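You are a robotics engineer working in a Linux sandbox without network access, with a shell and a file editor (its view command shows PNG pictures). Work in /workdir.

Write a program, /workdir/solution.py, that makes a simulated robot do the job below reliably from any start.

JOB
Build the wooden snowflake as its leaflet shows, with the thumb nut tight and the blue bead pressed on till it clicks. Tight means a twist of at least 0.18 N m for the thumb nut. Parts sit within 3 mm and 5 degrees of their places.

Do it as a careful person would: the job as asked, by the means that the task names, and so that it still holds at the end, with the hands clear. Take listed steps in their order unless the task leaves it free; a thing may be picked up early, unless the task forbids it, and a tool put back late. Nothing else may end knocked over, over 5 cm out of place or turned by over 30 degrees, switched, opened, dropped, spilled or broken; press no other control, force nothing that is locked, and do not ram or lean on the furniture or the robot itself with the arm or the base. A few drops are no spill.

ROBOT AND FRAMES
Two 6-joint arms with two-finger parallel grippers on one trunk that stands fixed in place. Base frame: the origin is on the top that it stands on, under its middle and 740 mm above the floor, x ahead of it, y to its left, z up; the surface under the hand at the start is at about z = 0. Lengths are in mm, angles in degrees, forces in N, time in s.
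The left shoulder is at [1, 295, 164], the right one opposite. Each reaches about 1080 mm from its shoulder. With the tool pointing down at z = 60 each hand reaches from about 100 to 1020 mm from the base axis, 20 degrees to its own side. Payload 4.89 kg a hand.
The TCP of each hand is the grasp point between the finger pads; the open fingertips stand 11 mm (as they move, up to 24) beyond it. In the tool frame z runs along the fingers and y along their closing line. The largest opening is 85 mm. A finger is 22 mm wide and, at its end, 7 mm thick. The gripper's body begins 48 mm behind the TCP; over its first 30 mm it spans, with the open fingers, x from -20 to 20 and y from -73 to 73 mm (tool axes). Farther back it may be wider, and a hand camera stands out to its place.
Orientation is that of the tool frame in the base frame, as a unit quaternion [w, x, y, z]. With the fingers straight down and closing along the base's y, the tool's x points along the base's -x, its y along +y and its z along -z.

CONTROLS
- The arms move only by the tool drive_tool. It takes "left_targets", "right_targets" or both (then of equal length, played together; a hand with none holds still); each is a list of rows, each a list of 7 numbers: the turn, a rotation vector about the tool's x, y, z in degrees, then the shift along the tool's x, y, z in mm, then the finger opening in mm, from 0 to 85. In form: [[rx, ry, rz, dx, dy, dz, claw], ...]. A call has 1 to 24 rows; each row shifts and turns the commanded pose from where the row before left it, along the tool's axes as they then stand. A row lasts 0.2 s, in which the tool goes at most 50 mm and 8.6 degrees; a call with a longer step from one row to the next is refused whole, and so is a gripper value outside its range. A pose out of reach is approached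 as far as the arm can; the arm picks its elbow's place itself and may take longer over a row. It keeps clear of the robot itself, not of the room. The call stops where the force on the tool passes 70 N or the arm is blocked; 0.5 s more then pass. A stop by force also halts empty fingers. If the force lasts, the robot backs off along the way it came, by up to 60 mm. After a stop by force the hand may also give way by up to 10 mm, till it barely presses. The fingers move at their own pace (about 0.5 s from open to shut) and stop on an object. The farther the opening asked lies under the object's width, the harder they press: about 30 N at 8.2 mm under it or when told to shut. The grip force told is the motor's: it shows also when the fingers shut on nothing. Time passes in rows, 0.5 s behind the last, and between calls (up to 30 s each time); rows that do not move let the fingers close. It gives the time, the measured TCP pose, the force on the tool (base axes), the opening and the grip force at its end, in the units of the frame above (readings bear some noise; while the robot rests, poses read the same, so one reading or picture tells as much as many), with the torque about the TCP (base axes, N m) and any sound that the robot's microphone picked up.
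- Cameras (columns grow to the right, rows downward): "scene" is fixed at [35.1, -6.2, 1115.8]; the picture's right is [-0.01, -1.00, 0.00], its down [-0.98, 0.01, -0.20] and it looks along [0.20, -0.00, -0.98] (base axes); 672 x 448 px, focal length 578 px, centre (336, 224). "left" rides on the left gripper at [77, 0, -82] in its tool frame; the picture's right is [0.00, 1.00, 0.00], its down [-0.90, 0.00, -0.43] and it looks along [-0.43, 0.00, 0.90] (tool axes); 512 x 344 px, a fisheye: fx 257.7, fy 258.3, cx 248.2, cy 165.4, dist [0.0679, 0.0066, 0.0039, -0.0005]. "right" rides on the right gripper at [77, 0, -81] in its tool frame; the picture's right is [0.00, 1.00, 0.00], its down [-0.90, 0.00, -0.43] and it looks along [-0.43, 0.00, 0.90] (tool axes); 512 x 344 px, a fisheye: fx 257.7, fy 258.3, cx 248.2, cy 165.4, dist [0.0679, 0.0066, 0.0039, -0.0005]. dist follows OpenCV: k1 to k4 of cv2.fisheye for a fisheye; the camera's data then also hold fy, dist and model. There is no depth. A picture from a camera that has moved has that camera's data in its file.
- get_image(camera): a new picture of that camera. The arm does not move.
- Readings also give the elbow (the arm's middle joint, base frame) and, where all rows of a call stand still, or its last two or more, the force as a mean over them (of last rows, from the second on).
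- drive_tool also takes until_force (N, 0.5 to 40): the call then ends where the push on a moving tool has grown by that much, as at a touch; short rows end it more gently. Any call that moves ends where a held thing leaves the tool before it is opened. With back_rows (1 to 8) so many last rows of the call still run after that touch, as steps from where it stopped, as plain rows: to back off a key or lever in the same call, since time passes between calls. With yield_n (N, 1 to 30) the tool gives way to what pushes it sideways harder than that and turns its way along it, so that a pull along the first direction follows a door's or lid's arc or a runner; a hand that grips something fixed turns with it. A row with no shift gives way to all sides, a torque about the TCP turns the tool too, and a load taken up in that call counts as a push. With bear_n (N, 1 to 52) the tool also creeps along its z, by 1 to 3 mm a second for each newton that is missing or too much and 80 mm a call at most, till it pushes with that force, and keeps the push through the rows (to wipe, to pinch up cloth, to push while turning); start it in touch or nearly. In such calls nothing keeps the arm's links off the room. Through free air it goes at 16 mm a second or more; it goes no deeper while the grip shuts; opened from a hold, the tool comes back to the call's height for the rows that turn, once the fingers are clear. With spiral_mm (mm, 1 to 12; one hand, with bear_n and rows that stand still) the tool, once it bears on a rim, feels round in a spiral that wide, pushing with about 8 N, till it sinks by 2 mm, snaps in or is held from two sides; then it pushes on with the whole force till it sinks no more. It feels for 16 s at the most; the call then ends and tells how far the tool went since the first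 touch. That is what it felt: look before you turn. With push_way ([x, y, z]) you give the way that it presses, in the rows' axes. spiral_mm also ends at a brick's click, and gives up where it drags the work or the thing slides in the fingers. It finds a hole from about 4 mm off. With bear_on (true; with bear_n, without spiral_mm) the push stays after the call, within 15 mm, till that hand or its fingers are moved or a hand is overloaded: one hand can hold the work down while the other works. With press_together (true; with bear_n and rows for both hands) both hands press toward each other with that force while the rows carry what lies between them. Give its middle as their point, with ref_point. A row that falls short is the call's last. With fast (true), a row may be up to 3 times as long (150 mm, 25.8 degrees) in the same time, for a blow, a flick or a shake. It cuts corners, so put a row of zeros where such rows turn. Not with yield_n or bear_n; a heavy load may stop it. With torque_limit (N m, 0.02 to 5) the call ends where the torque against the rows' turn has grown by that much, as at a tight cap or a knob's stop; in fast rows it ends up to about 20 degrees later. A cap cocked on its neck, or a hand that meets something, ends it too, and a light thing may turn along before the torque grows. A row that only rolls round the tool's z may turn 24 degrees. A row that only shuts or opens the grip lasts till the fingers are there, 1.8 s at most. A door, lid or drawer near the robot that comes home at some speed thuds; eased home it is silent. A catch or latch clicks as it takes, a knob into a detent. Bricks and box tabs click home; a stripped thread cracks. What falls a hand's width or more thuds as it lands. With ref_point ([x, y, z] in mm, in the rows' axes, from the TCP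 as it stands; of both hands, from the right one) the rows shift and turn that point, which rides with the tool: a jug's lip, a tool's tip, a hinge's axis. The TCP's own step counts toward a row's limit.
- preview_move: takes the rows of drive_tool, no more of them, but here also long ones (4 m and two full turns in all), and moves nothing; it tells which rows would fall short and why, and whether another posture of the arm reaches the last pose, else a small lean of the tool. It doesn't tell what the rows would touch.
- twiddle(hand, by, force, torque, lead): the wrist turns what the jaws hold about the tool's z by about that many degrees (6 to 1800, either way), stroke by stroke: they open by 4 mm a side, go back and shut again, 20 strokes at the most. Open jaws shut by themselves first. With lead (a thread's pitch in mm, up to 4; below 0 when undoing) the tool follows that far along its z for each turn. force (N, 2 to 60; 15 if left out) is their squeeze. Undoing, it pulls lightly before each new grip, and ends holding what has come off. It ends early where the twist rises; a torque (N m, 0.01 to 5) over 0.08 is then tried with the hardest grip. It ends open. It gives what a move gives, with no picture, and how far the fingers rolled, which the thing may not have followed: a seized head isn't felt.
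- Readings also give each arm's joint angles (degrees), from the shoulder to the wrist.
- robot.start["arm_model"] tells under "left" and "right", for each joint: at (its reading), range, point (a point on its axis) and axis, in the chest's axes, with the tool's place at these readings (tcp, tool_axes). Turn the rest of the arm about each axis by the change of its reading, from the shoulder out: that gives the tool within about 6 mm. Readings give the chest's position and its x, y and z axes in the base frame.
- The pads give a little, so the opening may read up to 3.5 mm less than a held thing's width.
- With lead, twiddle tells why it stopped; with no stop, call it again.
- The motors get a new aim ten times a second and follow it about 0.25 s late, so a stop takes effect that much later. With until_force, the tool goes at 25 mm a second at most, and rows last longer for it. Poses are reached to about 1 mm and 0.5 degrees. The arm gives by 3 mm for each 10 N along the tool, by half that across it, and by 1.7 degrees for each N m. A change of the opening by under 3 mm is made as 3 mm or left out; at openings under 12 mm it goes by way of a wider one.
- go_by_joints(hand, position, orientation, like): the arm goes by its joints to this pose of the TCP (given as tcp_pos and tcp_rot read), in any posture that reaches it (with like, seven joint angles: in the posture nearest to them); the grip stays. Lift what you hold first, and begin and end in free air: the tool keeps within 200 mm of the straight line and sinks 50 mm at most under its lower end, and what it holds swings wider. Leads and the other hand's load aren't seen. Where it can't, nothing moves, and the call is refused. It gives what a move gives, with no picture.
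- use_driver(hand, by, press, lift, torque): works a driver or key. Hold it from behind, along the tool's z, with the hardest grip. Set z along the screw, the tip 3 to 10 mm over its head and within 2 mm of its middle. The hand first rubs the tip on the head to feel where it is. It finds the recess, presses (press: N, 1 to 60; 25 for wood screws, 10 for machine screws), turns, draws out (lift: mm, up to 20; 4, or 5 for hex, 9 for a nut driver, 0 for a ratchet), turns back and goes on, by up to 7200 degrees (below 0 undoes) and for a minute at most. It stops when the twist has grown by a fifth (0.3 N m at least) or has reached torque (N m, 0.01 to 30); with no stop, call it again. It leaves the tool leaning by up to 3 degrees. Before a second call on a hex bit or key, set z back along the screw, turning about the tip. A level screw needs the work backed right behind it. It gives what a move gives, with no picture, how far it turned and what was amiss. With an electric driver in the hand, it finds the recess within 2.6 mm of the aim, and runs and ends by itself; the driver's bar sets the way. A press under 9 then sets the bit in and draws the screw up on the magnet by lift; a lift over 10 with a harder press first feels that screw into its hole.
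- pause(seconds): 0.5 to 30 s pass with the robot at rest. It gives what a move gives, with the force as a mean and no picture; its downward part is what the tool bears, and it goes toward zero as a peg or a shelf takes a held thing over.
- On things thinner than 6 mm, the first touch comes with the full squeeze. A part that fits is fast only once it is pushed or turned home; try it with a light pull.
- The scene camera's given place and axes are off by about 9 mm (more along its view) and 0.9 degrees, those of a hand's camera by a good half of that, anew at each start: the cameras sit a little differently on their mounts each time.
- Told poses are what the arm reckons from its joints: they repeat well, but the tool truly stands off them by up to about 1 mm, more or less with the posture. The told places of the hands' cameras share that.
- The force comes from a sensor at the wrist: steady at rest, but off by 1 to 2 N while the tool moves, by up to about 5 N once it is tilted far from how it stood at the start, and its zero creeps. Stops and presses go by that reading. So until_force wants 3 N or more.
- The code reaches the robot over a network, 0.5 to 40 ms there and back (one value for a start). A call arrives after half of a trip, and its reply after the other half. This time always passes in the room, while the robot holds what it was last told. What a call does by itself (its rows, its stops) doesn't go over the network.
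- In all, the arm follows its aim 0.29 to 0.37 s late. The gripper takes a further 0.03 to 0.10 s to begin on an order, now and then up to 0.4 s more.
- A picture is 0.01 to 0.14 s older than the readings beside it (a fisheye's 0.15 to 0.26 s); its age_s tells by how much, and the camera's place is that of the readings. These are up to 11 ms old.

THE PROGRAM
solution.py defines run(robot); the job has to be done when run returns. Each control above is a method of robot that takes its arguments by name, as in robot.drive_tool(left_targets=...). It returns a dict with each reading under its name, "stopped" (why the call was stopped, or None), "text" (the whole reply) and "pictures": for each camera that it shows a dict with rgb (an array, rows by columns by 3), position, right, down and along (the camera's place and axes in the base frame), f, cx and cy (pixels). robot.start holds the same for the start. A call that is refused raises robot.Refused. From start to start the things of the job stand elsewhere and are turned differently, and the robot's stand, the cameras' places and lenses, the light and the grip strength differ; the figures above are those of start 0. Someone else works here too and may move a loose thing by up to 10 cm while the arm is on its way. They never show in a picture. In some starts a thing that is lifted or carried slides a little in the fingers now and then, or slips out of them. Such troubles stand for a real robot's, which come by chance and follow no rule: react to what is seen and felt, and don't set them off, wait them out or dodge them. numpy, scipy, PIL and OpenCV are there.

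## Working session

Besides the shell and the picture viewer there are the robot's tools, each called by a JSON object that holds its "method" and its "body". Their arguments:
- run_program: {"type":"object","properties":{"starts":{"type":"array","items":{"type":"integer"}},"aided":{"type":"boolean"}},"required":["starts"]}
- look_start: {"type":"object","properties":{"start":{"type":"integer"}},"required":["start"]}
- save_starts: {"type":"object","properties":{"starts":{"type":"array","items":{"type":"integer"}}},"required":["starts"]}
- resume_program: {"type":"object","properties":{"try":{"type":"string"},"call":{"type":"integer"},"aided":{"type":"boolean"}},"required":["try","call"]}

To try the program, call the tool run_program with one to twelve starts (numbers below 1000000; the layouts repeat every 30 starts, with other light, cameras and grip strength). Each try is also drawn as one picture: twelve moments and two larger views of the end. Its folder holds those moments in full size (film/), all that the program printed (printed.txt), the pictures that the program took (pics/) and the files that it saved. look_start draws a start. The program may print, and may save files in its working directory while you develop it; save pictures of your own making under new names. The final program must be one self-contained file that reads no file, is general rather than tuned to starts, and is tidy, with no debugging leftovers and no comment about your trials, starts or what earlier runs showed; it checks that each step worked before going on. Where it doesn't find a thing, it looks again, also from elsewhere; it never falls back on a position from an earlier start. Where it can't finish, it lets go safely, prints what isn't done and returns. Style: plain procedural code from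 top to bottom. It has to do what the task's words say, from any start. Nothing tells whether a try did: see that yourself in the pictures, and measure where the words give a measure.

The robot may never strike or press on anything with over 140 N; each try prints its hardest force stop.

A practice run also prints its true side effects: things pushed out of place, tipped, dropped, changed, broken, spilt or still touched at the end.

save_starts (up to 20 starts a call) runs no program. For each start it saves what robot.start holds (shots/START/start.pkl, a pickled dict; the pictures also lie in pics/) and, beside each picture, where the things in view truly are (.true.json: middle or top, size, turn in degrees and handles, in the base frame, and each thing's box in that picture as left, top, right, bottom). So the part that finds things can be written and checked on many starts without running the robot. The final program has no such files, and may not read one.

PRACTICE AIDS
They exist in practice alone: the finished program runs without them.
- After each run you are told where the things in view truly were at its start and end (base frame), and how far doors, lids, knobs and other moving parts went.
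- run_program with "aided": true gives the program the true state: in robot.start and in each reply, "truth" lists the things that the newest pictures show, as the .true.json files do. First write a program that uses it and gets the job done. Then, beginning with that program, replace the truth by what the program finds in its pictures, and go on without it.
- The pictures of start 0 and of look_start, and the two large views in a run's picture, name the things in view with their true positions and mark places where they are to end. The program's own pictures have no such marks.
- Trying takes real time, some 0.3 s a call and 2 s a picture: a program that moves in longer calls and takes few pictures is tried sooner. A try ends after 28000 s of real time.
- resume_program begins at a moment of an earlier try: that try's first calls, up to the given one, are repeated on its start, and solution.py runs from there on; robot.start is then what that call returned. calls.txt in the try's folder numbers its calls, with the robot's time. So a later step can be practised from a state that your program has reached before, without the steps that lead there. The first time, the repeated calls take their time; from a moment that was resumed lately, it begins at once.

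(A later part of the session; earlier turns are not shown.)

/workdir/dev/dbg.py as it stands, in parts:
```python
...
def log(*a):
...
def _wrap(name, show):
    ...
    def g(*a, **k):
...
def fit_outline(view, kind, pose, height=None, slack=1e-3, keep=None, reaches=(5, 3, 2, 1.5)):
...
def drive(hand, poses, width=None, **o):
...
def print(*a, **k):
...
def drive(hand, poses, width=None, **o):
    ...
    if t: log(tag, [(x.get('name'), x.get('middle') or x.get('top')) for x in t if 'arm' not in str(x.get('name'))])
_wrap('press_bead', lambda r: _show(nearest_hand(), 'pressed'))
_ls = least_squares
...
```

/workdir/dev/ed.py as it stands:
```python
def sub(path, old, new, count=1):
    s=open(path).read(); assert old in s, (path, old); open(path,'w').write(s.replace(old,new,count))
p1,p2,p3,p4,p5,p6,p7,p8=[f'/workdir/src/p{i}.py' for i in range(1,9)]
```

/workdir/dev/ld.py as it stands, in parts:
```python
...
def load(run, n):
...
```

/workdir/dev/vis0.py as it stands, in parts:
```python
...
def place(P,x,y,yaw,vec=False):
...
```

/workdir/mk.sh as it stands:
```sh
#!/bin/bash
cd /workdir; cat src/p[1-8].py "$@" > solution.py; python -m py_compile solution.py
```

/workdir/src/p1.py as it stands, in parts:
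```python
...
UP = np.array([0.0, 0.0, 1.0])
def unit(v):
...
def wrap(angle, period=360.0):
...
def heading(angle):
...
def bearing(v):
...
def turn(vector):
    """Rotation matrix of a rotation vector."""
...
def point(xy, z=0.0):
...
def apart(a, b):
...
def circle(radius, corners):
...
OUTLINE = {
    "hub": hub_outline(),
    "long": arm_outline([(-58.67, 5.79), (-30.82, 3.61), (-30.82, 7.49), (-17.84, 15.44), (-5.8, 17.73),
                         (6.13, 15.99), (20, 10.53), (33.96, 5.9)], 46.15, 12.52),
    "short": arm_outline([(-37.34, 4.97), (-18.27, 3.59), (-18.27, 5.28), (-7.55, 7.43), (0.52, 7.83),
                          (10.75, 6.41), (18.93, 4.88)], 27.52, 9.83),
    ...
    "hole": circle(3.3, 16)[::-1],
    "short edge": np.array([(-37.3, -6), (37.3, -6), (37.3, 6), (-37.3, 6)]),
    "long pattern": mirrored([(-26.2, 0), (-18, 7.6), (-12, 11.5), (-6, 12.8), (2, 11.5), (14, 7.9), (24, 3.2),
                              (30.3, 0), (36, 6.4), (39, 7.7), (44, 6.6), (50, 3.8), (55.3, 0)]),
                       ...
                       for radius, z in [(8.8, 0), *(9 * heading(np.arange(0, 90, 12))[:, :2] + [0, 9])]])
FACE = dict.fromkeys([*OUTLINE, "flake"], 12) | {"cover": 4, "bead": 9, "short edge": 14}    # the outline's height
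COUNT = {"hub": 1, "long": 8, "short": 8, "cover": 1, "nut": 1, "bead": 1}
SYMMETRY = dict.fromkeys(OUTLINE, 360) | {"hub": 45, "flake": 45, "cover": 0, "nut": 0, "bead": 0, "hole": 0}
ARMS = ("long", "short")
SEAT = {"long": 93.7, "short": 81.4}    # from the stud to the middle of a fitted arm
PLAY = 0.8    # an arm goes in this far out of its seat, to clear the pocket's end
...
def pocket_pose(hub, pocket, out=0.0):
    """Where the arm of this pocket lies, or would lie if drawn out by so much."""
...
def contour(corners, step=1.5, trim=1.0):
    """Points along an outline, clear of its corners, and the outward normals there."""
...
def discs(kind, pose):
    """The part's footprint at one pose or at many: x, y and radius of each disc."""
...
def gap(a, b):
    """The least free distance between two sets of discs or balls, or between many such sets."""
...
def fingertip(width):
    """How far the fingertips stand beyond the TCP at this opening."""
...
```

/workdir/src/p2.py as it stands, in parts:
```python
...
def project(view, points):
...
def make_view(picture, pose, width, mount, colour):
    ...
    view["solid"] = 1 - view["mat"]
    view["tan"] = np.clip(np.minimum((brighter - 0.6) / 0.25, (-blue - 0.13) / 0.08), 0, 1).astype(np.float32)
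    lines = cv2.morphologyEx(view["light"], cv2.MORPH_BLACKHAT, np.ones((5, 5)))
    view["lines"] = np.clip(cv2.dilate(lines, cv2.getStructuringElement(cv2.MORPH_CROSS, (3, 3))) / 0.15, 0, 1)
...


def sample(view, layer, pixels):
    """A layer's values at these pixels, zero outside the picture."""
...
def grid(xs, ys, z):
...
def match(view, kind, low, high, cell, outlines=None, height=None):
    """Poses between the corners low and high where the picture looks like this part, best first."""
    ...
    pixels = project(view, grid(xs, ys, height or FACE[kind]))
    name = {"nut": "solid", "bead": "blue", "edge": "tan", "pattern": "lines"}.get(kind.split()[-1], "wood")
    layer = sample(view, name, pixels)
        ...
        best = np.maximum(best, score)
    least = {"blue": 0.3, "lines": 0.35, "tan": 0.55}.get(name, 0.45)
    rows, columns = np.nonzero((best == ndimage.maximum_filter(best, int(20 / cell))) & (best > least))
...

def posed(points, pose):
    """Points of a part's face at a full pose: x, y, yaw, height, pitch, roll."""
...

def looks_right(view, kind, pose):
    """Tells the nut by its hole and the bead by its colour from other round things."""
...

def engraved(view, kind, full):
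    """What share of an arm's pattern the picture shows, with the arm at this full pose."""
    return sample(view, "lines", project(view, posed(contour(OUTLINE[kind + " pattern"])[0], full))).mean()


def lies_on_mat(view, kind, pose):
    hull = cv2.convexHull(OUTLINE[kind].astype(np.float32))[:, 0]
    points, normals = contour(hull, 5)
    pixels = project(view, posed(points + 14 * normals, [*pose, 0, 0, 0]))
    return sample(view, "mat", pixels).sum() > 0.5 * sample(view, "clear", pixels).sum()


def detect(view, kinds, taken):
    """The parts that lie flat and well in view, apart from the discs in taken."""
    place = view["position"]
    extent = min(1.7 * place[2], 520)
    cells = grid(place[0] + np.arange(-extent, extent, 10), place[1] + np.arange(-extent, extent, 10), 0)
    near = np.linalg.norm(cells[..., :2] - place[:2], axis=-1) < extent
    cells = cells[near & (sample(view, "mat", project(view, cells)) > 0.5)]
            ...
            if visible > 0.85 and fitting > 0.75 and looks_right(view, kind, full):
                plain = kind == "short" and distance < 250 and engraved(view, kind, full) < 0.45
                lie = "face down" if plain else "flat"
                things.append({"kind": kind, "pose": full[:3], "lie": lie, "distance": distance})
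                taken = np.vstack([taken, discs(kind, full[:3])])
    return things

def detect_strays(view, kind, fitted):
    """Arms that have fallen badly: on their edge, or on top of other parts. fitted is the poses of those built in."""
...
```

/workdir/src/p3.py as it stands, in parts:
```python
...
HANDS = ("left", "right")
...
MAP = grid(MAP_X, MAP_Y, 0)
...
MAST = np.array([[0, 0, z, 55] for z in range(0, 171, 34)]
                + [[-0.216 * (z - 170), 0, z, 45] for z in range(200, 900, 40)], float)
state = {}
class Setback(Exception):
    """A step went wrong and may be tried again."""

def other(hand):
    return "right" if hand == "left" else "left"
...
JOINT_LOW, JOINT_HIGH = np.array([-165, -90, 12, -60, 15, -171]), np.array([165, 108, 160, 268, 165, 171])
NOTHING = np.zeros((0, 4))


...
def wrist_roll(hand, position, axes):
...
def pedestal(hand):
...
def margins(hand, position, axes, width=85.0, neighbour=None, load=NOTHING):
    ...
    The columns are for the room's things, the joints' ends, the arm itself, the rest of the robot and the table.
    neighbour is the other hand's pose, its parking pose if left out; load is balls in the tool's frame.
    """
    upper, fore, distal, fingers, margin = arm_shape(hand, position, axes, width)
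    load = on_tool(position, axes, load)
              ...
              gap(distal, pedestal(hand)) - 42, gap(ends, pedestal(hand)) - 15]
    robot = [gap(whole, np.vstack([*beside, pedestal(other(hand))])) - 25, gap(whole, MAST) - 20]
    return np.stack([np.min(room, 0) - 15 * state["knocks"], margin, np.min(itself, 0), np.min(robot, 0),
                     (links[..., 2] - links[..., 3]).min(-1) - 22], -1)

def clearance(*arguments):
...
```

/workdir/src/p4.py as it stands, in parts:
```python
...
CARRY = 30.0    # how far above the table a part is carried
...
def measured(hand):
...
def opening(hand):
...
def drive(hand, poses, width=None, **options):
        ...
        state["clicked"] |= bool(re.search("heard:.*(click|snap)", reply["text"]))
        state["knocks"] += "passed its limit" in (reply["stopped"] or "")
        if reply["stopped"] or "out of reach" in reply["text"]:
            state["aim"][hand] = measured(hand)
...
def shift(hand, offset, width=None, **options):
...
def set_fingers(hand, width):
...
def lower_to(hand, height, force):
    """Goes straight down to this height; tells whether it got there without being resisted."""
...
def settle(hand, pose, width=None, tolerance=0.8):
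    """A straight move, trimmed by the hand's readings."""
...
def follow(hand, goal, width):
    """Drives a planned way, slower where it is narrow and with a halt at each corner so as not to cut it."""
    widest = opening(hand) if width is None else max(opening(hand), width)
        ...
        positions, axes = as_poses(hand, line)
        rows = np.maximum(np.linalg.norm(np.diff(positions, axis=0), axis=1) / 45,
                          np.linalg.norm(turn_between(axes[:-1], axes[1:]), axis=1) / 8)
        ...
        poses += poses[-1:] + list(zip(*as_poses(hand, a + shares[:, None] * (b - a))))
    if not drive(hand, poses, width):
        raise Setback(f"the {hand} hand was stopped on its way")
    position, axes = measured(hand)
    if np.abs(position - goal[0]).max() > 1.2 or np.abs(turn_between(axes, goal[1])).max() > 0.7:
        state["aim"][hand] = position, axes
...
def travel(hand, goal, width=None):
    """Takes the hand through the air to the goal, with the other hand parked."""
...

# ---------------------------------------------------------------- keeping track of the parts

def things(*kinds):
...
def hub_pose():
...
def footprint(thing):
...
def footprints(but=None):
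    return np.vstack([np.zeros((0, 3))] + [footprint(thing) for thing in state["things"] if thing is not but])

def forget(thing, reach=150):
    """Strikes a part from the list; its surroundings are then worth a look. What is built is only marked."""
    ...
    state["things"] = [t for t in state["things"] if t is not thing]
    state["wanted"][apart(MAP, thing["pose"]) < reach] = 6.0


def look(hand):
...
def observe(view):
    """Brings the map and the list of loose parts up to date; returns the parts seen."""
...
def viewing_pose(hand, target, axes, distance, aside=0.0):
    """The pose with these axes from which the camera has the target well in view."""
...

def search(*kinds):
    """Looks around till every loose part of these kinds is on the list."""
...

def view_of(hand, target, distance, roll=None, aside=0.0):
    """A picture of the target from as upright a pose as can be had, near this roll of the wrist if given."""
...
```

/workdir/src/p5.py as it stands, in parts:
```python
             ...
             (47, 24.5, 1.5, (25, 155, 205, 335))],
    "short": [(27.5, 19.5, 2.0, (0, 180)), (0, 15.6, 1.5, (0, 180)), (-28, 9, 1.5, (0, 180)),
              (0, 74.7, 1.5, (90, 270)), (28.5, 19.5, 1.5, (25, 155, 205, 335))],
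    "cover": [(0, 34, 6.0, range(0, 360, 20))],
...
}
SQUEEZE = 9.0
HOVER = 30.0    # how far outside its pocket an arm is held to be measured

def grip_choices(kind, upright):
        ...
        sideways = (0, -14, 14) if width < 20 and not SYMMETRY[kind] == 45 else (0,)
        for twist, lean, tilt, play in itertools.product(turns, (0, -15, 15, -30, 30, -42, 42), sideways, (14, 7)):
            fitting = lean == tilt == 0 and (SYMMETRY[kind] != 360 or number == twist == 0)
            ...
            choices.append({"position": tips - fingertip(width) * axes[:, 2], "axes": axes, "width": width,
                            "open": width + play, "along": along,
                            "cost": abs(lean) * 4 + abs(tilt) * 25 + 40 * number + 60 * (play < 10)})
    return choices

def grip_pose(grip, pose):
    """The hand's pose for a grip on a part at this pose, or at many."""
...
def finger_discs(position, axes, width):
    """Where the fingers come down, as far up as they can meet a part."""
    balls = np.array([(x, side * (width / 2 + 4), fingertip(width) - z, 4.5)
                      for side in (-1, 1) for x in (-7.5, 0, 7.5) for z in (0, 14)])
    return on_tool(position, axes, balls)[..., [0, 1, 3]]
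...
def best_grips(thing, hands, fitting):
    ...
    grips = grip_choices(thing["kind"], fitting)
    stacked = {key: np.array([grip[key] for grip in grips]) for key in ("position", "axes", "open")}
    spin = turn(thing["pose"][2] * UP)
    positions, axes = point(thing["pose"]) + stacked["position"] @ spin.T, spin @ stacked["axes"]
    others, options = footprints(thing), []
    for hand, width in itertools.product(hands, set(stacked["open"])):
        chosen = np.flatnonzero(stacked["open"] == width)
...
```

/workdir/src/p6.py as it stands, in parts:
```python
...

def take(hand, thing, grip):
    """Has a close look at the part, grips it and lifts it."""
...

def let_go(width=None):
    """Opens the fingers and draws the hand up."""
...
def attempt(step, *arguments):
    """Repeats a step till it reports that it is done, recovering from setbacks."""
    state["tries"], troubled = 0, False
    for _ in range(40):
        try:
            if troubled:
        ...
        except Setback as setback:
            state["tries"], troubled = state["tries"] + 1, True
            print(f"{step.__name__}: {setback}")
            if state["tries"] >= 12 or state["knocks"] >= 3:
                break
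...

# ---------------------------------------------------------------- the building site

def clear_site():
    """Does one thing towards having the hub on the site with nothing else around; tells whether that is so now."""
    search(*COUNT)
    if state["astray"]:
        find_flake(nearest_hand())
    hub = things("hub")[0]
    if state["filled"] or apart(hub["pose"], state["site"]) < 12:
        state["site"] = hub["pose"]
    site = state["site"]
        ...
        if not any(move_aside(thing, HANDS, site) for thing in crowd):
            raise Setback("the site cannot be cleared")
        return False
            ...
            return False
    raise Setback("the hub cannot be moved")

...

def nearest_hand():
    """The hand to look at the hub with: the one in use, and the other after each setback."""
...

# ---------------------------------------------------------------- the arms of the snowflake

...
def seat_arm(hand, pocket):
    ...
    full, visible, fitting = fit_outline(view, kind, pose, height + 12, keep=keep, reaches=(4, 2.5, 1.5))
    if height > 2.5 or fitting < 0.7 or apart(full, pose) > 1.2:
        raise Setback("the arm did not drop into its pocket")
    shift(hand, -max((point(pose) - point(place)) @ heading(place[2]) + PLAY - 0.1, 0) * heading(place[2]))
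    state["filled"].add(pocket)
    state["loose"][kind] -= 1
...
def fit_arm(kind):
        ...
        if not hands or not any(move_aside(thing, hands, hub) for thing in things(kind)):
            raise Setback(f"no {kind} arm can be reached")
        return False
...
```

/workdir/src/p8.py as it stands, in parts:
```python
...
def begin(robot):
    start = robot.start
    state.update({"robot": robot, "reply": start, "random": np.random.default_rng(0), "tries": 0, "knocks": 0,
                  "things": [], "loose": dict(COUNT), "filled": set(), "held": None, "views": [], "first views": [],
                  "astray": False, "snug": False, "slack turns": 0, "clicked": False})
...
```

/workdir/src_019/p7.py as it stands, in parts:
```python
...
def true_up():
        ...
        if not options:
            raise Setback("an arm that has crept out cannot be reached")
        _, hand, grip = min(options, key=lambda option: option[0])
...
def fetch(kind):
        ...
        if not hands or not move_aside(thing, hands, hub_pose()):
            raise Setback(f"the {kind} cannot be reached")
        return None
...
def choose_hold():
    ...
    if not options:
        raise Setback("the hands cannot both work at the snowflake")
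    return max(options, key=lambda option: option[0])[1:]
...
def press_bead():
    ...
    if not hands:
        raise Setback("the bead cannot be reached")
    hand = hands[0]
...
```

```bash
cd /workdir && cp -r src src_021 && python - <<'EOF'
import sys; sys.path.insert(0,'dev')
from ed import *
# ---- p1
sub(p1,'''    "short edge": np.array([(-37.3, -6), (37.3, -6), (37.3, 6), (-37.3, 6)]),
''','')
sub(p1,''' | {"cover": 4, "bead": 9, "short edge": 14}    # the outline's height''',''' | {"cover": 4, "bead": 9}    # the outline's height''')
sub(p1,'''SEAT = {"long": 93.7,''','''LENGTH = {"long": 117.3, "short": 74.7}
SEAT = {"long": 93.7,''')
# ---- p2
sub(p2,'''    view["tan"] = np.clip(np.minimum((brighter - 0.6) / 0.25, (-blue - 0.13) / 0.08), 0, 1).astype(np.float32)
''','')
sub(p2,'''"bead": "blue", "edge": "tan", "pattern"''','''"bead": "blue", "pattern"''')
sub(p2,''', "lines": 0.35, "tan": 0.55}''',''', "lines": 0.35}''')
s=open(p2).read()
a=s.index('def looks_right('); b=s.index('def lies_on_mat(')
s=s[:a]+'''def engraved(view, kind, full):
    """What share of an arm's pattern the picture shows, with the arm at this full pose."""
    return sample(view, "lines", project(view, posed(contour(OUTLINE[kind + " pattern"])[0], full))).mean()


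def looks_right(view, kind, full):
    """Tells the nut by its hole, the bead by its colour and, from close by, an arm's face by its pattern."""
    def ring(layer, radius):
        return np.median(sample(view, layer, project(view, point(circle(radius, 12) + full[:2], FACE[kind]))))

    if kind in ARMS:
        return np.linalg.norm(point(full) - view["position"]) > 270 or engraved(view, kind, full) > 0.45
    if kind == "nut":
        return ring("light", 1.2) < ring("light", 8.5) - 0.12
    return kind != "bead" or ring("blue", 4.5) > 0.65


'''+s[b:]
s=s.replace('''                plain = kind == "short" and distance < 250 and engraved(view, kind, full) < 0.45
                lie = "face down" if plain else "flat"
                things.append({"kind": kind, "pose": full[:3], "lie": lie, "distance": distance})
''','''                things.append({"kind": kind, "pose": full[:3], "distance": distance})
''')
s=s[:s.index('def detect_strays(')]+'''def sight_lines(view, kind, place):
    """The ways from the camera to both ends of each arm near this place that shows its face, at whatever height."""
    ends, lines = np.outer([-0.5, 0.5], [LENGTH[kind], 0, 0]), []
    for height in (15, 24):
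        for pose in match(view, kind + " pattern", place - 170, place + 170, 1.25, height=height)[:16]:
            full, visible, fitting = fit_outline(view, kind + " pattern", pose, height, 12, reaches=(3, 3, 2.5, 2, 1.5))
            if visible > 0.85 and fitting > 0.6 and engraved(view, kind, full) > 0.7:
                lines.append(unit(posed(ends, full) - view["position"]))
    return lines


def detect_faces(views, kind, place):
    """The arms near this place that lie face up, also on top of others, with the heights of their two ends."""
    cameras, arms = np.array([view["position"] for view in views]), []
    for lines in itertools.product(*(sight_lines(view, kind, place) for view in views)):
        across = np.eye(3) - np.einsum("vei,vej->evij", lines, lines)
        ends = np.linalg.solve(across.sum(1), np.einsum("evij,vj->ei", across, cameras)[..., None])[..., 0]
        miss = np.abs(np.einsum("evij,evj->evi", across, ends[:, None] - cameras)).max()
        error = miss + abs(np.linalg.norm(ends[1] - ends[0]) - LENGTH[kind]) / 2
        if error < 2.5 and 5 < ends[:, 2].min() and ends[:, 2].max() < 50:
            pose = np.array([*ends.mean(0)[:2], bearing(ends[1] - ends[0])])
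            arms.append({"kind": kind, "pose": pose, "tops": ends[:, 2], "error": error})
    return sorted(arms, key=lambda arm: arm["error"])


def detect_bars(views, place, taken):
    """The poses of things on the mat, apart from the discs in taken, that are as long as a short arm and as slim."""
    cells = grid(place[0] + np.arange(-170, 170), place[1] + np.arange(-170, 170), 8)
    solid = gap(np.concatenate([cells[..., :2], np.ones((340, 340, 1))], -1)[..., None, :], taken) > 2
    clear = np.ones_like(solid)
    for view in views:
        solid &= sample(view, "solid", project(view, cells)) > 0.5
        clear &= sample(view, "clear", project(view, cells)) > 0.99
    labels, count = ndimage.label(ndimage.binary_opening(solid, np.ones((4, 4))))
    poses = []
    for patch in (labels == label for label in range(1, count + 1)):
        middle, sides, yaw = cv2.minAreaRect(cells[patch][:, :2].astype(np.float32))
        if clear[patch].all() and abs(max(sides) - LENGTH["short"]) < 8 and 8 < min(sides) < 26:
            spread = cells[patch][:, :2] - cells[patch][:, :2].mean(0)
            poses.append(np.array([*middle, bearing(np.linalg.eigh(spread.T @ spread)[1][:, 1])]))
    return poses


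'''
s=s.replace("middle, sides, yaw = cv2","middle, sides, _ = cv2")
open(p2,'w').write(s)
# ---- p3
sub(p3,'''    robot = [gap(whole, np.vstack([*beside, pedestal(other(hand))])) - 25, gap(whole, MAST) - 20]
    return np.stack([np.min(room, 0) - 15 * state["knocks"], margin, np.min(itself, 0), np.min(robot, 0),
                     (links[..., 2] - links[..., 3]).min(-1) - 22], -1)''','''    robot = [gap(whole, beside[0]) - 44, gap(whole, np.vstack([*beside[1:], pedestal(other(hand))])) - 30,
             gap(whole, MAST) - 20]
    return np.stack([np.min(room, 0) - 15 * state["knocks"], margin, np.min(itself, 0) - state["caution"],
                     np.min(robot, 0) - state["caution"], (links[..., 2] - links[..., 3]).min(-1) - 22], -1)''')
sub(p3,'''    neighbour is the other hand's pose, its parking pose if left out; load is balls in the tool's frame.
''','''    neighbour is the other hand's pose, its parking pose if left out; load is balls in the tool's frame.
    The room's things get a wider berth after a knock, and the robot's own parts after it has refused to pass them.
''')
# ---- p4
sub(p4,'''        state["knocks"] += "passed its limit" in (reply["stopped"] or "")
''','''        state["caution"] += 7 * ("would meet" in reply["text"])
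''')
sub(p4,'''    """Drives a planned way, slower where it is narrow and with a halt at each corner so as not to cut it."""''',
'''    """Drives a planned way, slower with a load or where it is narrow, halting at each corner so as not to cut it."""''')
sub(p4,'''        rows = np.maximum(np.linalg.norm(np.diff(positions, axis=0), axis=1) / 45,''','''        rows = np.maximum(np.linalg.norm(np.diff(positions, axis=0), axis=1) / (24 if state["held"] else 45),''')
sub(p4,'''    if not drive(hand, poses, width):
        raise Setback(f"the {hand} hand was stopped on its way")''','''    if not drive(hand, poses, width):
        reason = state["reply"]["stopped"] or "out of reach"
        state["knocks"] += "passed its limit" in reason
        raise Setback("the part slipped out" if "left the tool" in reason else f"the {hand} hand was stopped: {reason}")''')
sub(p4,'''    state["wanted"][apart(MAP, thing["pose"]) < reach] = 6.0
''','''    state["wanted"][apart(MAP, thing["pose"]) < reach] = 6.0
    state["lost"], state["looks"] = {**state["lost"], thing["kind"]: point(thing["pose"])}, 0
''')
s=open(p4).read()
a=s.index('def search('); b=s.index('def view_of(')
s=s[:a]+'''def missing(*kinds):
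    return [kind for kind in kinds if len(things(kind)) < state["loose"][kind]]


def look_around():
    hand, pose = next_viewpoint()
    travel(hand, pose, 85)
    state["views"] = state["views"][-11:] + [look(hand)]
    observe(state["views"][-1])


def search(*kinds):
    """Looks around till every loose part of these kinds is on the list."""
    for _ in range(16):
        if not missing(*kinds):
            return
        look_around()
    state["wanted"] += 0.5
    raise Setback("not found: " + ", ".join(missing(*kinds)))


'''+s[b:]
open(p4,'w').write(s)
EOF
grep -n "best_grips\|finger_discs" src/*.py dev/dbg.py | cut -c1-170
```

```text
src/p5.py:44:def finger_discs(position, axes, width):
src/p5.py:54:                              gap(finger_discs(position, axes, width), others) - 1.5])
src/p5.py:57:def best_grips(thing, hands, fitting):
src/p6.py:98:    for _, hand, grip in best_grips(thing, HANDS, False)[:40]:
src/p6.py:171:    for _, hand, grip in best_grips(hub, HANDS, True):
src/p6.py:308:        for (cost, hand, grip), pocket in itertools.product(best_grips(thing, hands, True), empty):
src/p7.py:78:    options = best_grips(thing, hands, True)
```

```bash
cd /workdir && python - <<'EOF'
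import sys; sys.path.insert(0,'dev')
from ed import *
# ---- p5
sub(p5,'''    "short": [(27.5, 19.5, 2.0, (0, 180)), (0, 15.6''','''    "short": [(30, 19.5, 2.0, (0, 180)), (0, 15.6''')
sub(p5,'''(28.5, 19.5, 1.5, (25, 155, 205, 335))],''','''(30, 19.5, 1.5, (25, 155, 205, 335))],''')
sub(p5,'''(0, -15, 15, -30, 30, -42, 42), sideways, (14, 7)):''','''LEANS, sideways, (14, 8)):''')
sub(p5,'''SQUEEZE = 9.0
''','''LEANS = (0, -15, 15, -30, 30, 40, 50)    # of the wrist away from the camera's side
SQUEEZE = 9.0
''')
sub(p5,'''                            "open": width + play, "along": along,
''','''                            "open": width + play, "along": along, "twist": twist, "lean": lean, "tilt": tilt,
''')
sub(p5,'''    """Where the fingers come down, as far up as they can meet a part."""
    balls = np.array([(x, side * (width / 2 + 4), fingertip(width) - z, 4.5)
                      for side in (-1, 1) for x in (-7.5, 0, 7.5) for z in (0, 14)])''','''    """Where the fingers' pads and backs come down, as far up as they can meet a part."""
    finger = [*itertools.product((-7.5, 0, 7.5), [4], (0, 14)), *itertools.product((-3, 3), [9], (6, 14))]
    balls = np.array([(x, side * (width / 2 + y), fingertip(width) - z, 4.5) for side in (-1, 1) for x, y, z in finger])''')
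sub(p5,'''def best_grips(thing, hands, fitting):
    """The grips that can be had on this part, cheapest first: cost, hand, grip."""
    grips = grip_choices(thing["kind"], fitting)
''','''def best_grips(thing, hands, grips, others=None):
    """Which of these grips can be had on the part, among the discs of others; cheapest first: cost, hand, grip."""
''')
sub(p5,'''    others, options = footprints(thing), []
''','''    others, options = np.vstack([footprints(thing) if others is None else others, state["snags"]]), []
''')
sub(p5,'''def grip_pose(grip, pose):''','''def rolling_grips():
    """Grips on both ends of a short arm, each with the stance to let go in after rolling it onto its next side."""
    ends = [grip for grip in grip_choices("short", False) if grip["width"] > 70 and grip["lean"] in (-30, 50)]
    return [{**grip, "release": {"position": end["position"], "axes": end["axes"]},
             "spin": np.sign(end["lean"]) * grip["axes"][:, 1]}
            for grip, end in itertools.permutations(ends, 2) if grip["twist"] == end["twist"]]


def raised_grips(arm):
    """Grips on an arm that lies on top of other parts, with the fingertips just above those."""
    grips = []
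    for grip in grip_choices(arm["kind"], False):
        fingers = finger_discs(*grip_pose(grip, arm["pose"]), grip["open"])
        beneath = max([FACE[t["kind"]] for t in state["things"] if gap(fingers, footprint(t)) < 2], default=0)
        top = np.interp(grip["along"] / LENGTH[arm["kind"]], (-0.5, 0.5), arm["tops"])
        rise = max(top - 12, beneath)
        if grip["twist"] % 180 == grip["tilt"] == 0 and abs(grip["lean"]) < 20 and top - rise > 5.5:
            grips.append({**grip, "position": grip["position"] + rise * UP, "cost": grip["cost"] + 40 * (rise - top)})
    return grips


def grip_pose(grip, pose):''')
sub(p5,'''    stacked = {key: np.array([grip[key] for grip in grips])''','''    if not grips:
        return []
    stacked = {key: np.array([grip[key] for grip in grips])''')
# ---- p6
s=open(p6).read()
a=s.index('def take('); b=s.index('def let_go(')
s=s[:a]+'''def pick(hand, thing, grip, height=0.0):
    """From straight above, grips a part whose lowest end is at this height, and lifts it."""
    kind = thing["kind"]
    position, axes = grip_pose(grip, thing["pose"])
    settle(hand, (position + CARRY * UP, axes), grip["open"])
    if not lower_to(hand, position[2], 9):
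        state["snags"] = np.vstack([state["snags"], finger_discs(position, axes, grip["open"])])
        raise Setback(f"the fingers met something beside the {kind} part")
    if abs(measured(hand)[0][2] - position[2]) > 0.7:
        shift(hand, (position[2] - measured(hand)[0][2]) * UP)
    set_fingers(hand, grip["width"] - SQUEEZE)
    if not holding(hand, grip["width"]):
        set_fingers(hand, grip["open"])
        raise Setback(f"the fingers missed the {kind} part")

    state["things"] = [t for t in state["things"] if t is not thing]
    state["held"] = {**grip, "hand": hand, "kind": kind}
    position, axes = measured(hand)
    closing = unit(point(axes[:, 1]))
    tips = position + fingertip(grip["width"]) * axes[:, 2]
    gripped = point(thing["pose"]) + grip["along"] * heading(thing["pose"][2])
    note_grip(thing["pose"] + closing * (closing @ (tips - gripped)), height)
    if not shift(hand, CARRY * UP, step=15) or not holding(hand, grip["width"]):
        raise Setback(f"the {kind} part slipped out")


def take(hand, thing, grip):
    """Has a close look at a part on the list, then picks it up."""
    kind, target = thing["kind"], point(thing["pose"], FACE[thing["kind"]])
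    position, axes = grip_pose(grip, thing["pose"])
    width = max(grip["open"], 65)
    stances = [viewing_pose(hand, target, axes, 180)[0], position + 60 * UP, position + 110 * UP]
    stances = [p for p in stances if p[2] > position[2] + 35 and clearance(hand, p, axes, width) > 0]
    if stances:
        travel(hand, (stances[0], axes), width)
    seen = observe(look(hand)) if stances else []
    direct = any(t["kind"] == kind and apart(t["pose"], target) < 12 for t in seen)
    seen = seen if direct else observe(view_of(hand, target, 220))
    seen = [t for t in seen if t["kind"] == kind and apart(t["pose"], target) < 12]
    if not seen:
        forget(thing)
        raise Setback(f"the {kind} part is not where it was")
    pose, period = seen[0]["pose"].copy(), SYMMETRY[kind]
    pose[2] = thing["pose"][2] + (wrap(pose[2] - thing["pose"][2], period) if period else 0)
    thing = min(things(kind), key=lambda t: apart(t["pose"], pose))
    thing["pose"] = pose
    position, axes = grip_pose(grip, pose)
    if approach_room(hand, position, axes, grip["open"], footprints(thing)) < -1:
        raise Setback(f"no room for this grip on the {kind} part")
    if not direct:
        travel(hand, (position + CARRY * UP, axes), grip["open"])
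    pick(hand, thing, grip)


'''+s[b:]
s=s.replace('''    for _, hand, grip in best_grips(thing, HANDS, False)[:40]:''','''    for _, hand, grip in best_grips(thing, HANDS, grip_choices(thing["kind"], False))[:40]:''')
s=s.replace('''best_grips(hub, HANDS, True)''','''best_grips(hub, HANDS, grip_choices("hub", True))''')
s=s.replace('''        for (cost, hand, grip), pocket in itertools.product(best_grips(thing, hands, True), empty):''','''        for (cost, hand, grip), pocket in itertools.product(best_grips(thing, hands, grip_choices(kind, True)), empty):''')
s=s.replace('''    state["tries"], troubled = 0, False
''','''    state.update({"tries": 0, "caution": 0, "snags": NOWHERE})
    troubled = False
''')
s=s.replace('''            state["tries"], troubled = state["tries"] + 1, True
''','''            state["tries"], troubled = state["tries"] + 1, True
            state["caution"] = max(state["caution"] - 6 * isinstance(setback, OutOfReach), -18)
''')
s=s.replace('''# ---------------------------------------------------------------- the building site
''','''# ---------------------------------------------------------------- parts that have fallen badly

def lift_off(arm):
    """Takes an arm that lies face up on or among other parts to the open mat."""
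    posts = [[*t["pose"][:2], 22] for t in things("hub", "cover")]
    options = best_grips(arm, HANDS, raised_grips(arm), np.reshape(posts, (-1, 3)))
    if not options:
        raise OutOfReach(f"the fallen {arm['kind']} arm cannot be gripped")
    _, hand, grip = options[0]
    position, axes = grip_pose(grip, arm["pose"])
    travel(hand, (position + CARRY * UP, axes), grip["open"])
    pick(hand, arm, grip, max(arm["tops"].min() - 12, 0))
    put_aside(HANDS, state["site"])


def roll_over(arm):
    """Rolls a short arm onto its next side, on in the way it was last rolled, or else takes it to more open ground."""
    spin = turn(arm["pose"][2] * UP)
    rolling = [grip for grip in rolling_grips() if spin @ grip["spin"] @ state["rolled"] >= 0]
    plain = [grip for grip in grip_choices("short", False) if grip["along"] == grip["tilt"] == 0]
    options = best_grips(arm, HANDS, rolling) or best_grips(arm, HANDS, plain)
    if not options:
        raise OutOfReach("the fallen short arm cannot be gripped")
    _, hand, grip = options[0]
    position, axes = grip_pose(grip, arm["pose"])
    travel(hand, (position + CARRY * UP, axes), grip["open"])
    pick(hand, arm, grip)
    state["held"].update(grip.get("release", {}))
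    put_aside(HANDS, state["site"])
    state["rolled"] = turn(state["things"][-1]["pose"][2] * UP) @ grip.get("spin", 0 * UP)
    forget(state["things"][-1])


def rescue(kind):
    """Looks from two sides at where an arm was lost, and puts it right if it is there but lies badly."""
    place = state["lost"][kind] + point(state["random"].normal(0, min(8 * state["looks"], 60), 2))
    hand = nearest_hand(place)
    rolls = np.array([1, -1]) * np.copysign(90, wrist_roll(hand, *state["aim"][hand]))
    views = []
    for roll in rolls:
        views.append(view_of(hand, place, 230, roll))
        observe(views[-1])
        if not missing(kind):
            return
    known = [t["pose"] for t in things(kind)]
    known += [pocket_pose(hub_pose(), k) for k in state["filled"]]
    if np.linalg.norm(views[0]["position"] - views[1]["position"]) > 60:
        for arm in detect_faces(views, kind, place):
            if arm["tops"].mean() > 17 or all(apart(arm["pose"], pose) > 8 for pose in known):
                return lift_off(arm)
    for pose in detect_bars(views, place, footprints()) if kind == "short" else ():
        return roll_over({"kind": kind, "pose": pose})


def gather():
    """Does one thing towards having all loose parts on the list and face up; tells whether that is so now."""
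    wanting = missing(*COUNT)
    if not wanting:
        state.update({"lost": {}, "looks": 0, "rolled": 0 * UP})
        return True
    state["looks"] += 1
    if state["looks"] % 16 == 0:
        state["wanted"] += 0.5
        raise Setback("not found: " + ", ".join(wanting))
    fallen = [kind for kind in wanting if kind in ARMS and kind in state["lost"]]
    if fallen and state["looks"] % 3 == 2:
        rescue(fallen[state["looks"] % len(fallen)])
    else:
        look_around()
    return False


# ---------------------------------------------------------------- the building site
''')
s=s.replace('''    search(*COUNT)
    if state["astray"]:
        find_flake(nearest_hand())
''','''    if state["astray"]:
        find_flake(nearest_hand(hub_pose()))
    if not gather():
        return False
''')
a=s.index('def nearest_hand('); b=s.index('# ---------------------------------------------------------------- the arms of the snowflake')
s=s[:a]+s[b:]
s=s.replace('raise Setback("the site cannot be cleared")','raise OutOfReach("the site cannot be cleared")')
s=s.replace('raise Setback("the hub cannot be moved")','raise OutOfReach("the hub cannot be moved")')
s=s.replace('raise Setback(f"no {kind} arm can be reached")','raise OutOfReach(f"no {kind} arm can be reached")')
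s=s.replace('''    if height > 2.5 or fitting < 0.7 or apart(full, pose) > 1.2:
        raise Setback("the arm did not drop into its pocket")
    shift(hand, -max((point(pose) - point(place)) @ heading(place[2]) + PLAY - 0.1, 0) * heading(place[2]))
''','''    strayed = (point(full) - point(pose)) @ turn(pose[2] * UP)
    if height > 2.5 or fitting < 0.7 or np.any(np.abs(strayed) > [2.2, 1.2, 1]):
        raise Setback("the arm did not drop into its pocket")
    out = (point(pose) - point(place)) @ heading(place[2]) + strayed[0] / 2 + PLAY
    shift(hand, -max(out - 0.1, 0) * heading(place[2]))
''')
s=s.replace('''    for _ in range(40):
        try:''','''    for _ in range(120):
        try:''')
open(p6,'w').write(s)
sub(p3,'''def other(hand):''','''class OutOfReach(Setback):
    """No pose was found for a step; it may be tried again with narrower margins to the robot itself."""


def other(hand):''')
sub(p3,'''NOTHING = np.zeros((0, 4))
''','''NOTHING, NOWHERE = np.zeros((0, 4)), np.zeros((0, 3))    # no balls, no discs
''')
s=open(p4).read().replace('np.zeros((0, 3))','NOWHERE')
s=s.replace('''# ---------------------------------------------------------------- keeping track of the parts
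''','''def nearest_hand(place):
    """The hand to look at this place with: the nearer one, and now and then the other if there are setbacks."""
    hand = min(HANDS, key=lambda hand: apart(state["aim"][hand][0], place))
    return other(hand) if state["tries"] % 3 == 2 else hand


# ---------------------------------------------------------------- keeping track of the parts
''')
open(p4,'w').write(s)
s=open(p7).read().replace('nearest_hand()','nearest_hand(hub_pose())').replace('best_grips(thing, hands, True)','best_grips(thing, hands, grip_choices(kind, True))')
for m in ('"an arm that has crept out cannot be reached"','f"the {kind} cannot be reached"','"the hands cannot both work at the snowflake"','"the bead cannot be reached"'):
    assert 'Setback('+m in s; s=s.replace('Setback('+m,'OutOfReach('+m)
open(p7,'w').write(s)
sub(p8,'''"tries": 0, "knocks": 0,
''','''
                  "tries": 0, "knocks": 0, "caution": 0, "snags": NOWHERE, "lost": {}, "looks": 0, "rolled": 0 * UP,
''')
sub(p8,'''default_rng(0), \n''','''default_rng(0),\n''')
sub('dev/dbg.py','nearest_hand()','nearest_hand(hub_pose())')
EOF
./mk.sh dev/dbg.py && cat > dev/t29.py <<'EOF'
exec(open('/workdir/dev/ld.py').read())
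import glob,random
random.seed(0); sc=[]
_lr=looks_right
def looks_right(view,kind,full):
    if kind in ARMS: sc.append((round(engraved(view,kind,full),2),round(np.linalg.norm(point(full)-view['position'])),kind,cur))
    return True
for f in random.sample(glob.glob('/workdir/runs/021_*/v*.pkl'),150):
    cur=(f.split('/')[-2][4:],int(f.split('/')[-1][1:-4]))
    v,p=load('021_'+cur[0],cur[1]); detect(v,ARMS,NOWHERE)
near=sorted(s for s in sc if s[1]<270); print(len(near),near[:25])
far=sorted(s for s in sc if 270<=s[1]<400); print(len(far),far[:15])
EOF
time python dev/t29.py
```

```text
175 [(np.float32(0.02), 197, 'short', ('start10', 111)), (np.float32(0.02), 198, 'short', ('start10', 63)), (np.float32(0.03), 196, 'short', ('start10', 162)), (np.float32(0.04), 196, 'short', ('start10', 105)), (np.float32(0.04), 197, 'short', ('start10', 156)), (np.float32(0.04), 197, 'short', ('start10', 173)), (np.float32(0.05), 196, 'short', ('start10', 60)), (np.float32(0.56), 207, 'short', ('start12', 64)), (np.float32(0.84), 157, 'long', ('start12', 83)), (np.float32(0.93), 144, 'long', ('start16', 56)), (np.float32(0.93), 145, 'long', ('start16', 78)), (np.float32(0.94), 231, 'short', ('start12', 11)), (np.float32(0.97), 256, 'long', ('start10', 10)), (np.float32(0.98), 196, 'long', ('start10', 17)), (np.float32(0.98), 227, 'long', ('start13', 9)), (np.float32(0.98), 229, 'long', ('start17', 28)), (np.float32(0.98), 235, 'long', ('start10', 19)), (np.float32(0.98), 251, 'long', ('start19', 8)), (np.float32(0.98), 264, 'long', ('start18', 8)), (np.float32(0.98), 265, 'short', ('start15', 15)), (np.float32(0.99), 136, 'long', ('start20', 87)), (np.float32(0.99), 138, 'long', ('start10', 38)), (np.float32(0.99), 138, 'long', ('start20', 39)), (np.float32(0.99), 141, 'long', ('start10',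 149)), (np.float32(0.99), 141, 'long', ('start18', 63))]
64 [(np.float32(0.33), 378, 'short', ('start12', 2)), (np.float32(0.5), 379, 'long', ('start12', 44)), (np.float32(0.62), 372, 'short', ('start12', 5)), (np.float32(0.63), 367, 'short', ('start12', 5)), (np.float32(0.69), 329, 'short', ('start12', 58)), (np.float32(0.72), 383, 'short', ('start12', 2)), (np.float32(0.8), 396, 'short', ('start19', 8)), (np.float32(0.84), 378, 'short', ('start12', 15)), (np.float32(0.85), 391, 'short', ('start19', 13)), (np.float32(0.87), 388, 'short', ('start20', 28)), (np.float32(0.88), 367, 'short', ('start12', 2)), (np.float32(0.95), 272, 'short', ('start16', 11)), (np.float32(0.95), 386, 'long', ('start15', 6)), (np.float32(0.96), 305, 'short', ('start17', 3)), (np.float32(0.97), 331, 'short', ('start19', 8))]
real	1m14.649s
user	1m14.609s
sys	0m0.136s
```

```bash
cd /workdir && python - <<'EOF'
import sys; sys.path.insert(0,'dev')
from ed import *
sub(p2,'engraved(view, kind, full) > 0.45','engraved(view, kind, full) > 0.3')
sub(p6,'''    if fallen and state["looks"] % 3 == 2:''','''    if fallen and state["looks"] % 3 == 1:''')
EOF
cat >> dev/dbg.py <<'EOF'
_wrap('detect_faces', lambda r, vs, k, p: log('FACES', [v['n'] for v in vs], p, [(a['pose'], a['tops'], round(a['error'], 1)) for a in r]))
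_wrap('detect_bars', lambda r, vs, p, t: log('BARS', [v['n'] for v in vs], p, r))
_wrap('pick', lambda r, h, t, g, *a: 'release' in g or a and log('picked', h, t['pose'], {k: g[k] for k in ('along', 'twist', 'lean', 'open')}, g['position'], opening(h)))
_wrap('roll_over', lambda r, a: log('ROLLED', a['pose'], state['rolled']))
EOF
cat > dev/r_stray.py <<'EOF'

def run(robot):
    begin(robot)
    for hand in HANDS:
        attempt(calibrate, hand)
    survey()
    attempt(search, *COUNT)
    state["site"] = choose_site()
    rng = np.random.default_rng(int(abs(hub_pose()[0])))
    def near(kind, k):
        return sorted(things(kind), key=lambda t: apart(t["pose"], [350, 0]))[k]
    def mess_roll(k):
        arm = near("short", k); _, hand, grip = best_grips(arm, HANDS, rolling_grips())[0]
        take(hand, arm, grip); state["held"].update(grip["release"]); put_aside(HANDS, state["site"])
        state["rolled"] = turn(state["things"][-1]["pose"][2] * UP) @ grip["spin"] * (1 if k % 2 else -1)
        forget(state["things"][-1])
    def mess_drop(kind, onto, k):
        arm = near(kind, k); _, hand, grip = best_grips(arm, HANDS, grip_choices(kind, True))[0]
        take(hand, arm, grip); under = near(onto, 0)
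        for _ in range(50):
            pose = point(under["pose"]) + point(rng.normal(0, 22 if onto != "hub" else 45, 2)) + rng.uniform(0, 360) * UP
            p, a = carrying_pose(pose, 31)
            if clearance(hand, p, a) > 10 and gap(discs(kind, pose), footprint(under)) < -8 and gap(discs(kind, pose), np.array([[*hub_pose()[:2], 28]])) > 0: break
        travel(hand, (p, a)); log("DROP", kind, onto, pose)
        held = state["held"]; let_go(); forget({**held, "pose": pose + point(rng.normal(0, 25, 2))})
    for test in ((mess_roll, 0), (mess_roll, 1), (mess_drop, "short", "long", 2), (mess_drop, "long", "long", 2), (mess_drop, "short", "hub", 3), (mess_drop, "short", "cover", 1), (mess_drop, "long", "short", 1)):
        try:
            log("TEST", test[1:]); attempt(*test); attempt(gather); log("GATHERED")
        except Setback as e:
            log("FAILED", e); break
EOF
./mk.sh dev/dbg.py dev/r_stray.py
```

```text
(no output)
```

{"method": "run_program", "body": {"starts": [12,15]}}

```text
start 12: the program crashed; ended at 246 s after 133 calls; force stops 0; side effects: none; picture: runs/023_start12/film.png
truly, at the start (base frame, mm): snowflake hub middle [249.0, -87.0, 25.0], turned -89.0 degrees; long snowflake arm middle [307.0, 93.0, 6.0], turned -64.0 degrees; short snowflake arm middle [481.0, -382.0, 6.0], turned -2.0 degrees; long snowflake arm middle [279.0, 197.0, 6.0], turned -1.0 degrees; short snowflake arm middle [355.0, -544.0, 6.0], turned 63.0 degrees; long snowflake arm middle [109.0, 207.0, 6.0], turned -43.0 degrees; short snowflake arm middle [136.0, -262.0, 6.0], turned -45.0 degrees; long snowflake arm middle [131.0, 4.0, 6.0], turned 108.0 degrees; short snowflake arm middle [347.0, -246.0, 6.0], turned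 132.0 degrees; long snowflake arm middle [462.0, 24.0, 6.0], turned 100.0 degrees; short snowflake arm middle [677.0, -393.0, 6.0], turned -103.0 degrees; long snowflake arm middle [583.0, 197.0, 6.0], turned -34.0 degrees; short snowflake arm middle [525.0, -543.0, 6.0], turned 93.0 degrees; long snowflake arm middle [414.0, 167.0, 6.0], turned -116.0 degrees; short snowflake arm middle [152.0, -522.0, 6.0], turned 158.0 degrees; long snowflake arm middle [404.0, 324.0, 6.0], turned 44.0 degrees
truly, at the end (base frame, mm): snowflake hub middle [249.0, -87.0, 25.0], turned -89.0 degrees; long snowflake arm middle [307.0, 93.0, 6.0], turned -64.0 degrees; short snowflake arm middle [481.0, -382.0, 6.0], turned -2.0 degrees; long snowflake arm middle [279.0, 197.0, 6.0], turned -1.0 degrees; short snowflake arm middle [355.0, -544.0, 6.0], turned 63.0 degrees; long snowflake arm middle [109.0, 207.0, 6.0], turned -43.0 degrees; short snowflake arm middle [136.0, -262.0, 6.0], turned -45.0 degrees; long snowflake arm middle [131.0, 4.0, 6.0], turned 108.0 degrees; short snowflake arm middle [400.0, -327.0, 6.0], turned -2.0 degrees; long snowflake arm middle [462.0, 24.0, 6.0], turned 100.0 degrees; short snowflake arm middle [677.0, -393.0, 6.0], turned -103.0 degrees; long snowflake arm middle [583.0, 197.0, 6.0], turned -34.0 degrees; short snowflake arm middle [525.0, -543.0, 6.0], turned 93.0 degrees; long snowflake arm middle [414.0, 167.0, 6.0], turned -116.0 degrees; short snowflake arm middle [152.0, -522.0, 6.0], turned 158.0 degrees; long snowflake arm middle [404.0, 324.0, 6.0], turned 44.0 degrees
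Traceback (most recent call last):
  File "solution.py", line 2053, in run
    log("TEST", test[1:]); attempt(*test); attempt(gather); log("GATHERED")
                           ~~~~~~~^^^^^^^
  File "solution.py", line 1947, in g
    r = f(*a, **k); show(r, *a, **k); return r
  File "solution.py", line 1375, in attempt
    if step(*arguments) is not False:
       ~~~~^^^^^^^^^^^^
  File "solution.py", line 2043, in mess_drop
    arm = near(kind, k); _, hand, grip = best_grips(arm, HANDS, grip_choices(kind, True))[0]
                                         ~~~~~~~~~~~~~~~~~~~~~~~~~~~~~~~~~~~~~~~~~~~~~~~~^^^
IndexError: list index out of range

start 15: the program crashed; ended at 352 s after 184 calls; force stops 0; side effects: none; picture: runs/023_start15/film.png
truly, at the start (base frame, mm): snowflake hub middle [362.0, 52.0, 25.0], turned 4.0 degrees; long snowflake arm middle [109.0, 3.0, 6.0], turned 92.0 degrees; short snowflake arm middle [330.0, -354.0, 6.0], turned 17.0 degrees; long snowflake arm middle [253.0, 148.0, 6.0], turned -91.0 degrees; short snowflake arm middle [230.0, -20.0, 6.0], turned -177.0 degrees; long snowflake arm middle [256.0, 278.0, 6.0], turned -1.0 degrees; short snowflake arm middle [179.0, -142.0, 6.0], turned 166.0 degrees; long snowflake arm middle [284.0, 444.0, 6.0], turned -32.0 degrees; short snowflake arm middle [482.0, -148.0, 6.0], turned -180.0 degrees; long snowflake arm middle [464.0, 178.0, 6.0], turned 179.0 degrees; short snowflake arm middle [401.0, -96.0, 6.0], turned 77.0 degrees; long snowflake arm middle [452.0, 282.0, 6.0], turned 24.0 degrees; short snowflake arm middle [539.0, -423.0, 6.0], turned 165.0 degrees; long snowflake arm middle [438.0, 361.0, 6.0], turned 0.0 degrees; short snowflake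 arm middle [98.0, -213.0, 6.0], turned 2.0 degrees; long snowflake arm middle [519.0, 448.0, 6.0], turned -148.0 degrees
truly, at the end (base frame, mm): snowflake hub middle [362.0, 52.0, 25.0], turned 4.0 degrees; long snowflake arm middle [109.0, 3.0, 6.0], turned 92.0 degrees; short snowflake arm middle [330.0, -354.0, 6.0], turned 17.0 degrees; long snowflake arm middle [253.0, 148.0, 6.0], turned -90.0 degrees; short snowflake arm middle [230.0, -20.0, 6.0], turned -177.0 degrees; long snowflake arm middle [256.0, 278.0, 6.0], turned -1.0 degrees; short snowflake arm middle [179.0, -142.0, 6.0], turned 166.0 degrees; long snowflake arm middle [284.0, 444.0, 6.0], turned -32.0 degrees; short snowflake arm middle [482.0, -148.0, 6.0], turned -180.0 degrees; long snowflake arm middle [464.0, 178.0, 6.0], turned 179.0 degrees; short snowflake arm middle [369.0, -233.0, 6.0], turned 58.0 degrees; long snowflake arm middle [452.0, 282.0, 6.0], turned 24.0 degrees; short snowflake arm middle [539.0, -423.0, 6.0], turned 165.0 degrees; long snowflake arm middle [438.0, 361.0, 6.0], turned 0.0 degrees; short snowflake arm middle [98.0, -213.0, 6.0], turned 2.0 degrees; long snowflake arm middle [519.0, 448.0, 6.0], turned -148.0 degrees
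Traceback (most recent call last):
  File "solution.py", line 2053, in run
    log("TEST", test[1:]); attempt(*test); attempt(gather); log("GATHERED")
                           ~~~~~~~^^^^^^^
  File "solution.py", line 1947, in g
    r = f(*a, **k); show(r, *a, **k); return r
  File "solution.py", line 1375, in attempt
    if step(*arguments) is not False:
       ~~~~^^^^^^^^^^^^
  File "solution.py", line 2043, in mess_drop
    arm = near(kind, k); _, hand, grip = best_grips(arm, HANDS, grip_choices(kind, True))[0]
                                         ~~~~~~~~~~~~~~~~~~~~~~~~~~~~~~~~~~~~~~~~~~~~~~~~^^^
IndexError: list index out of range
```

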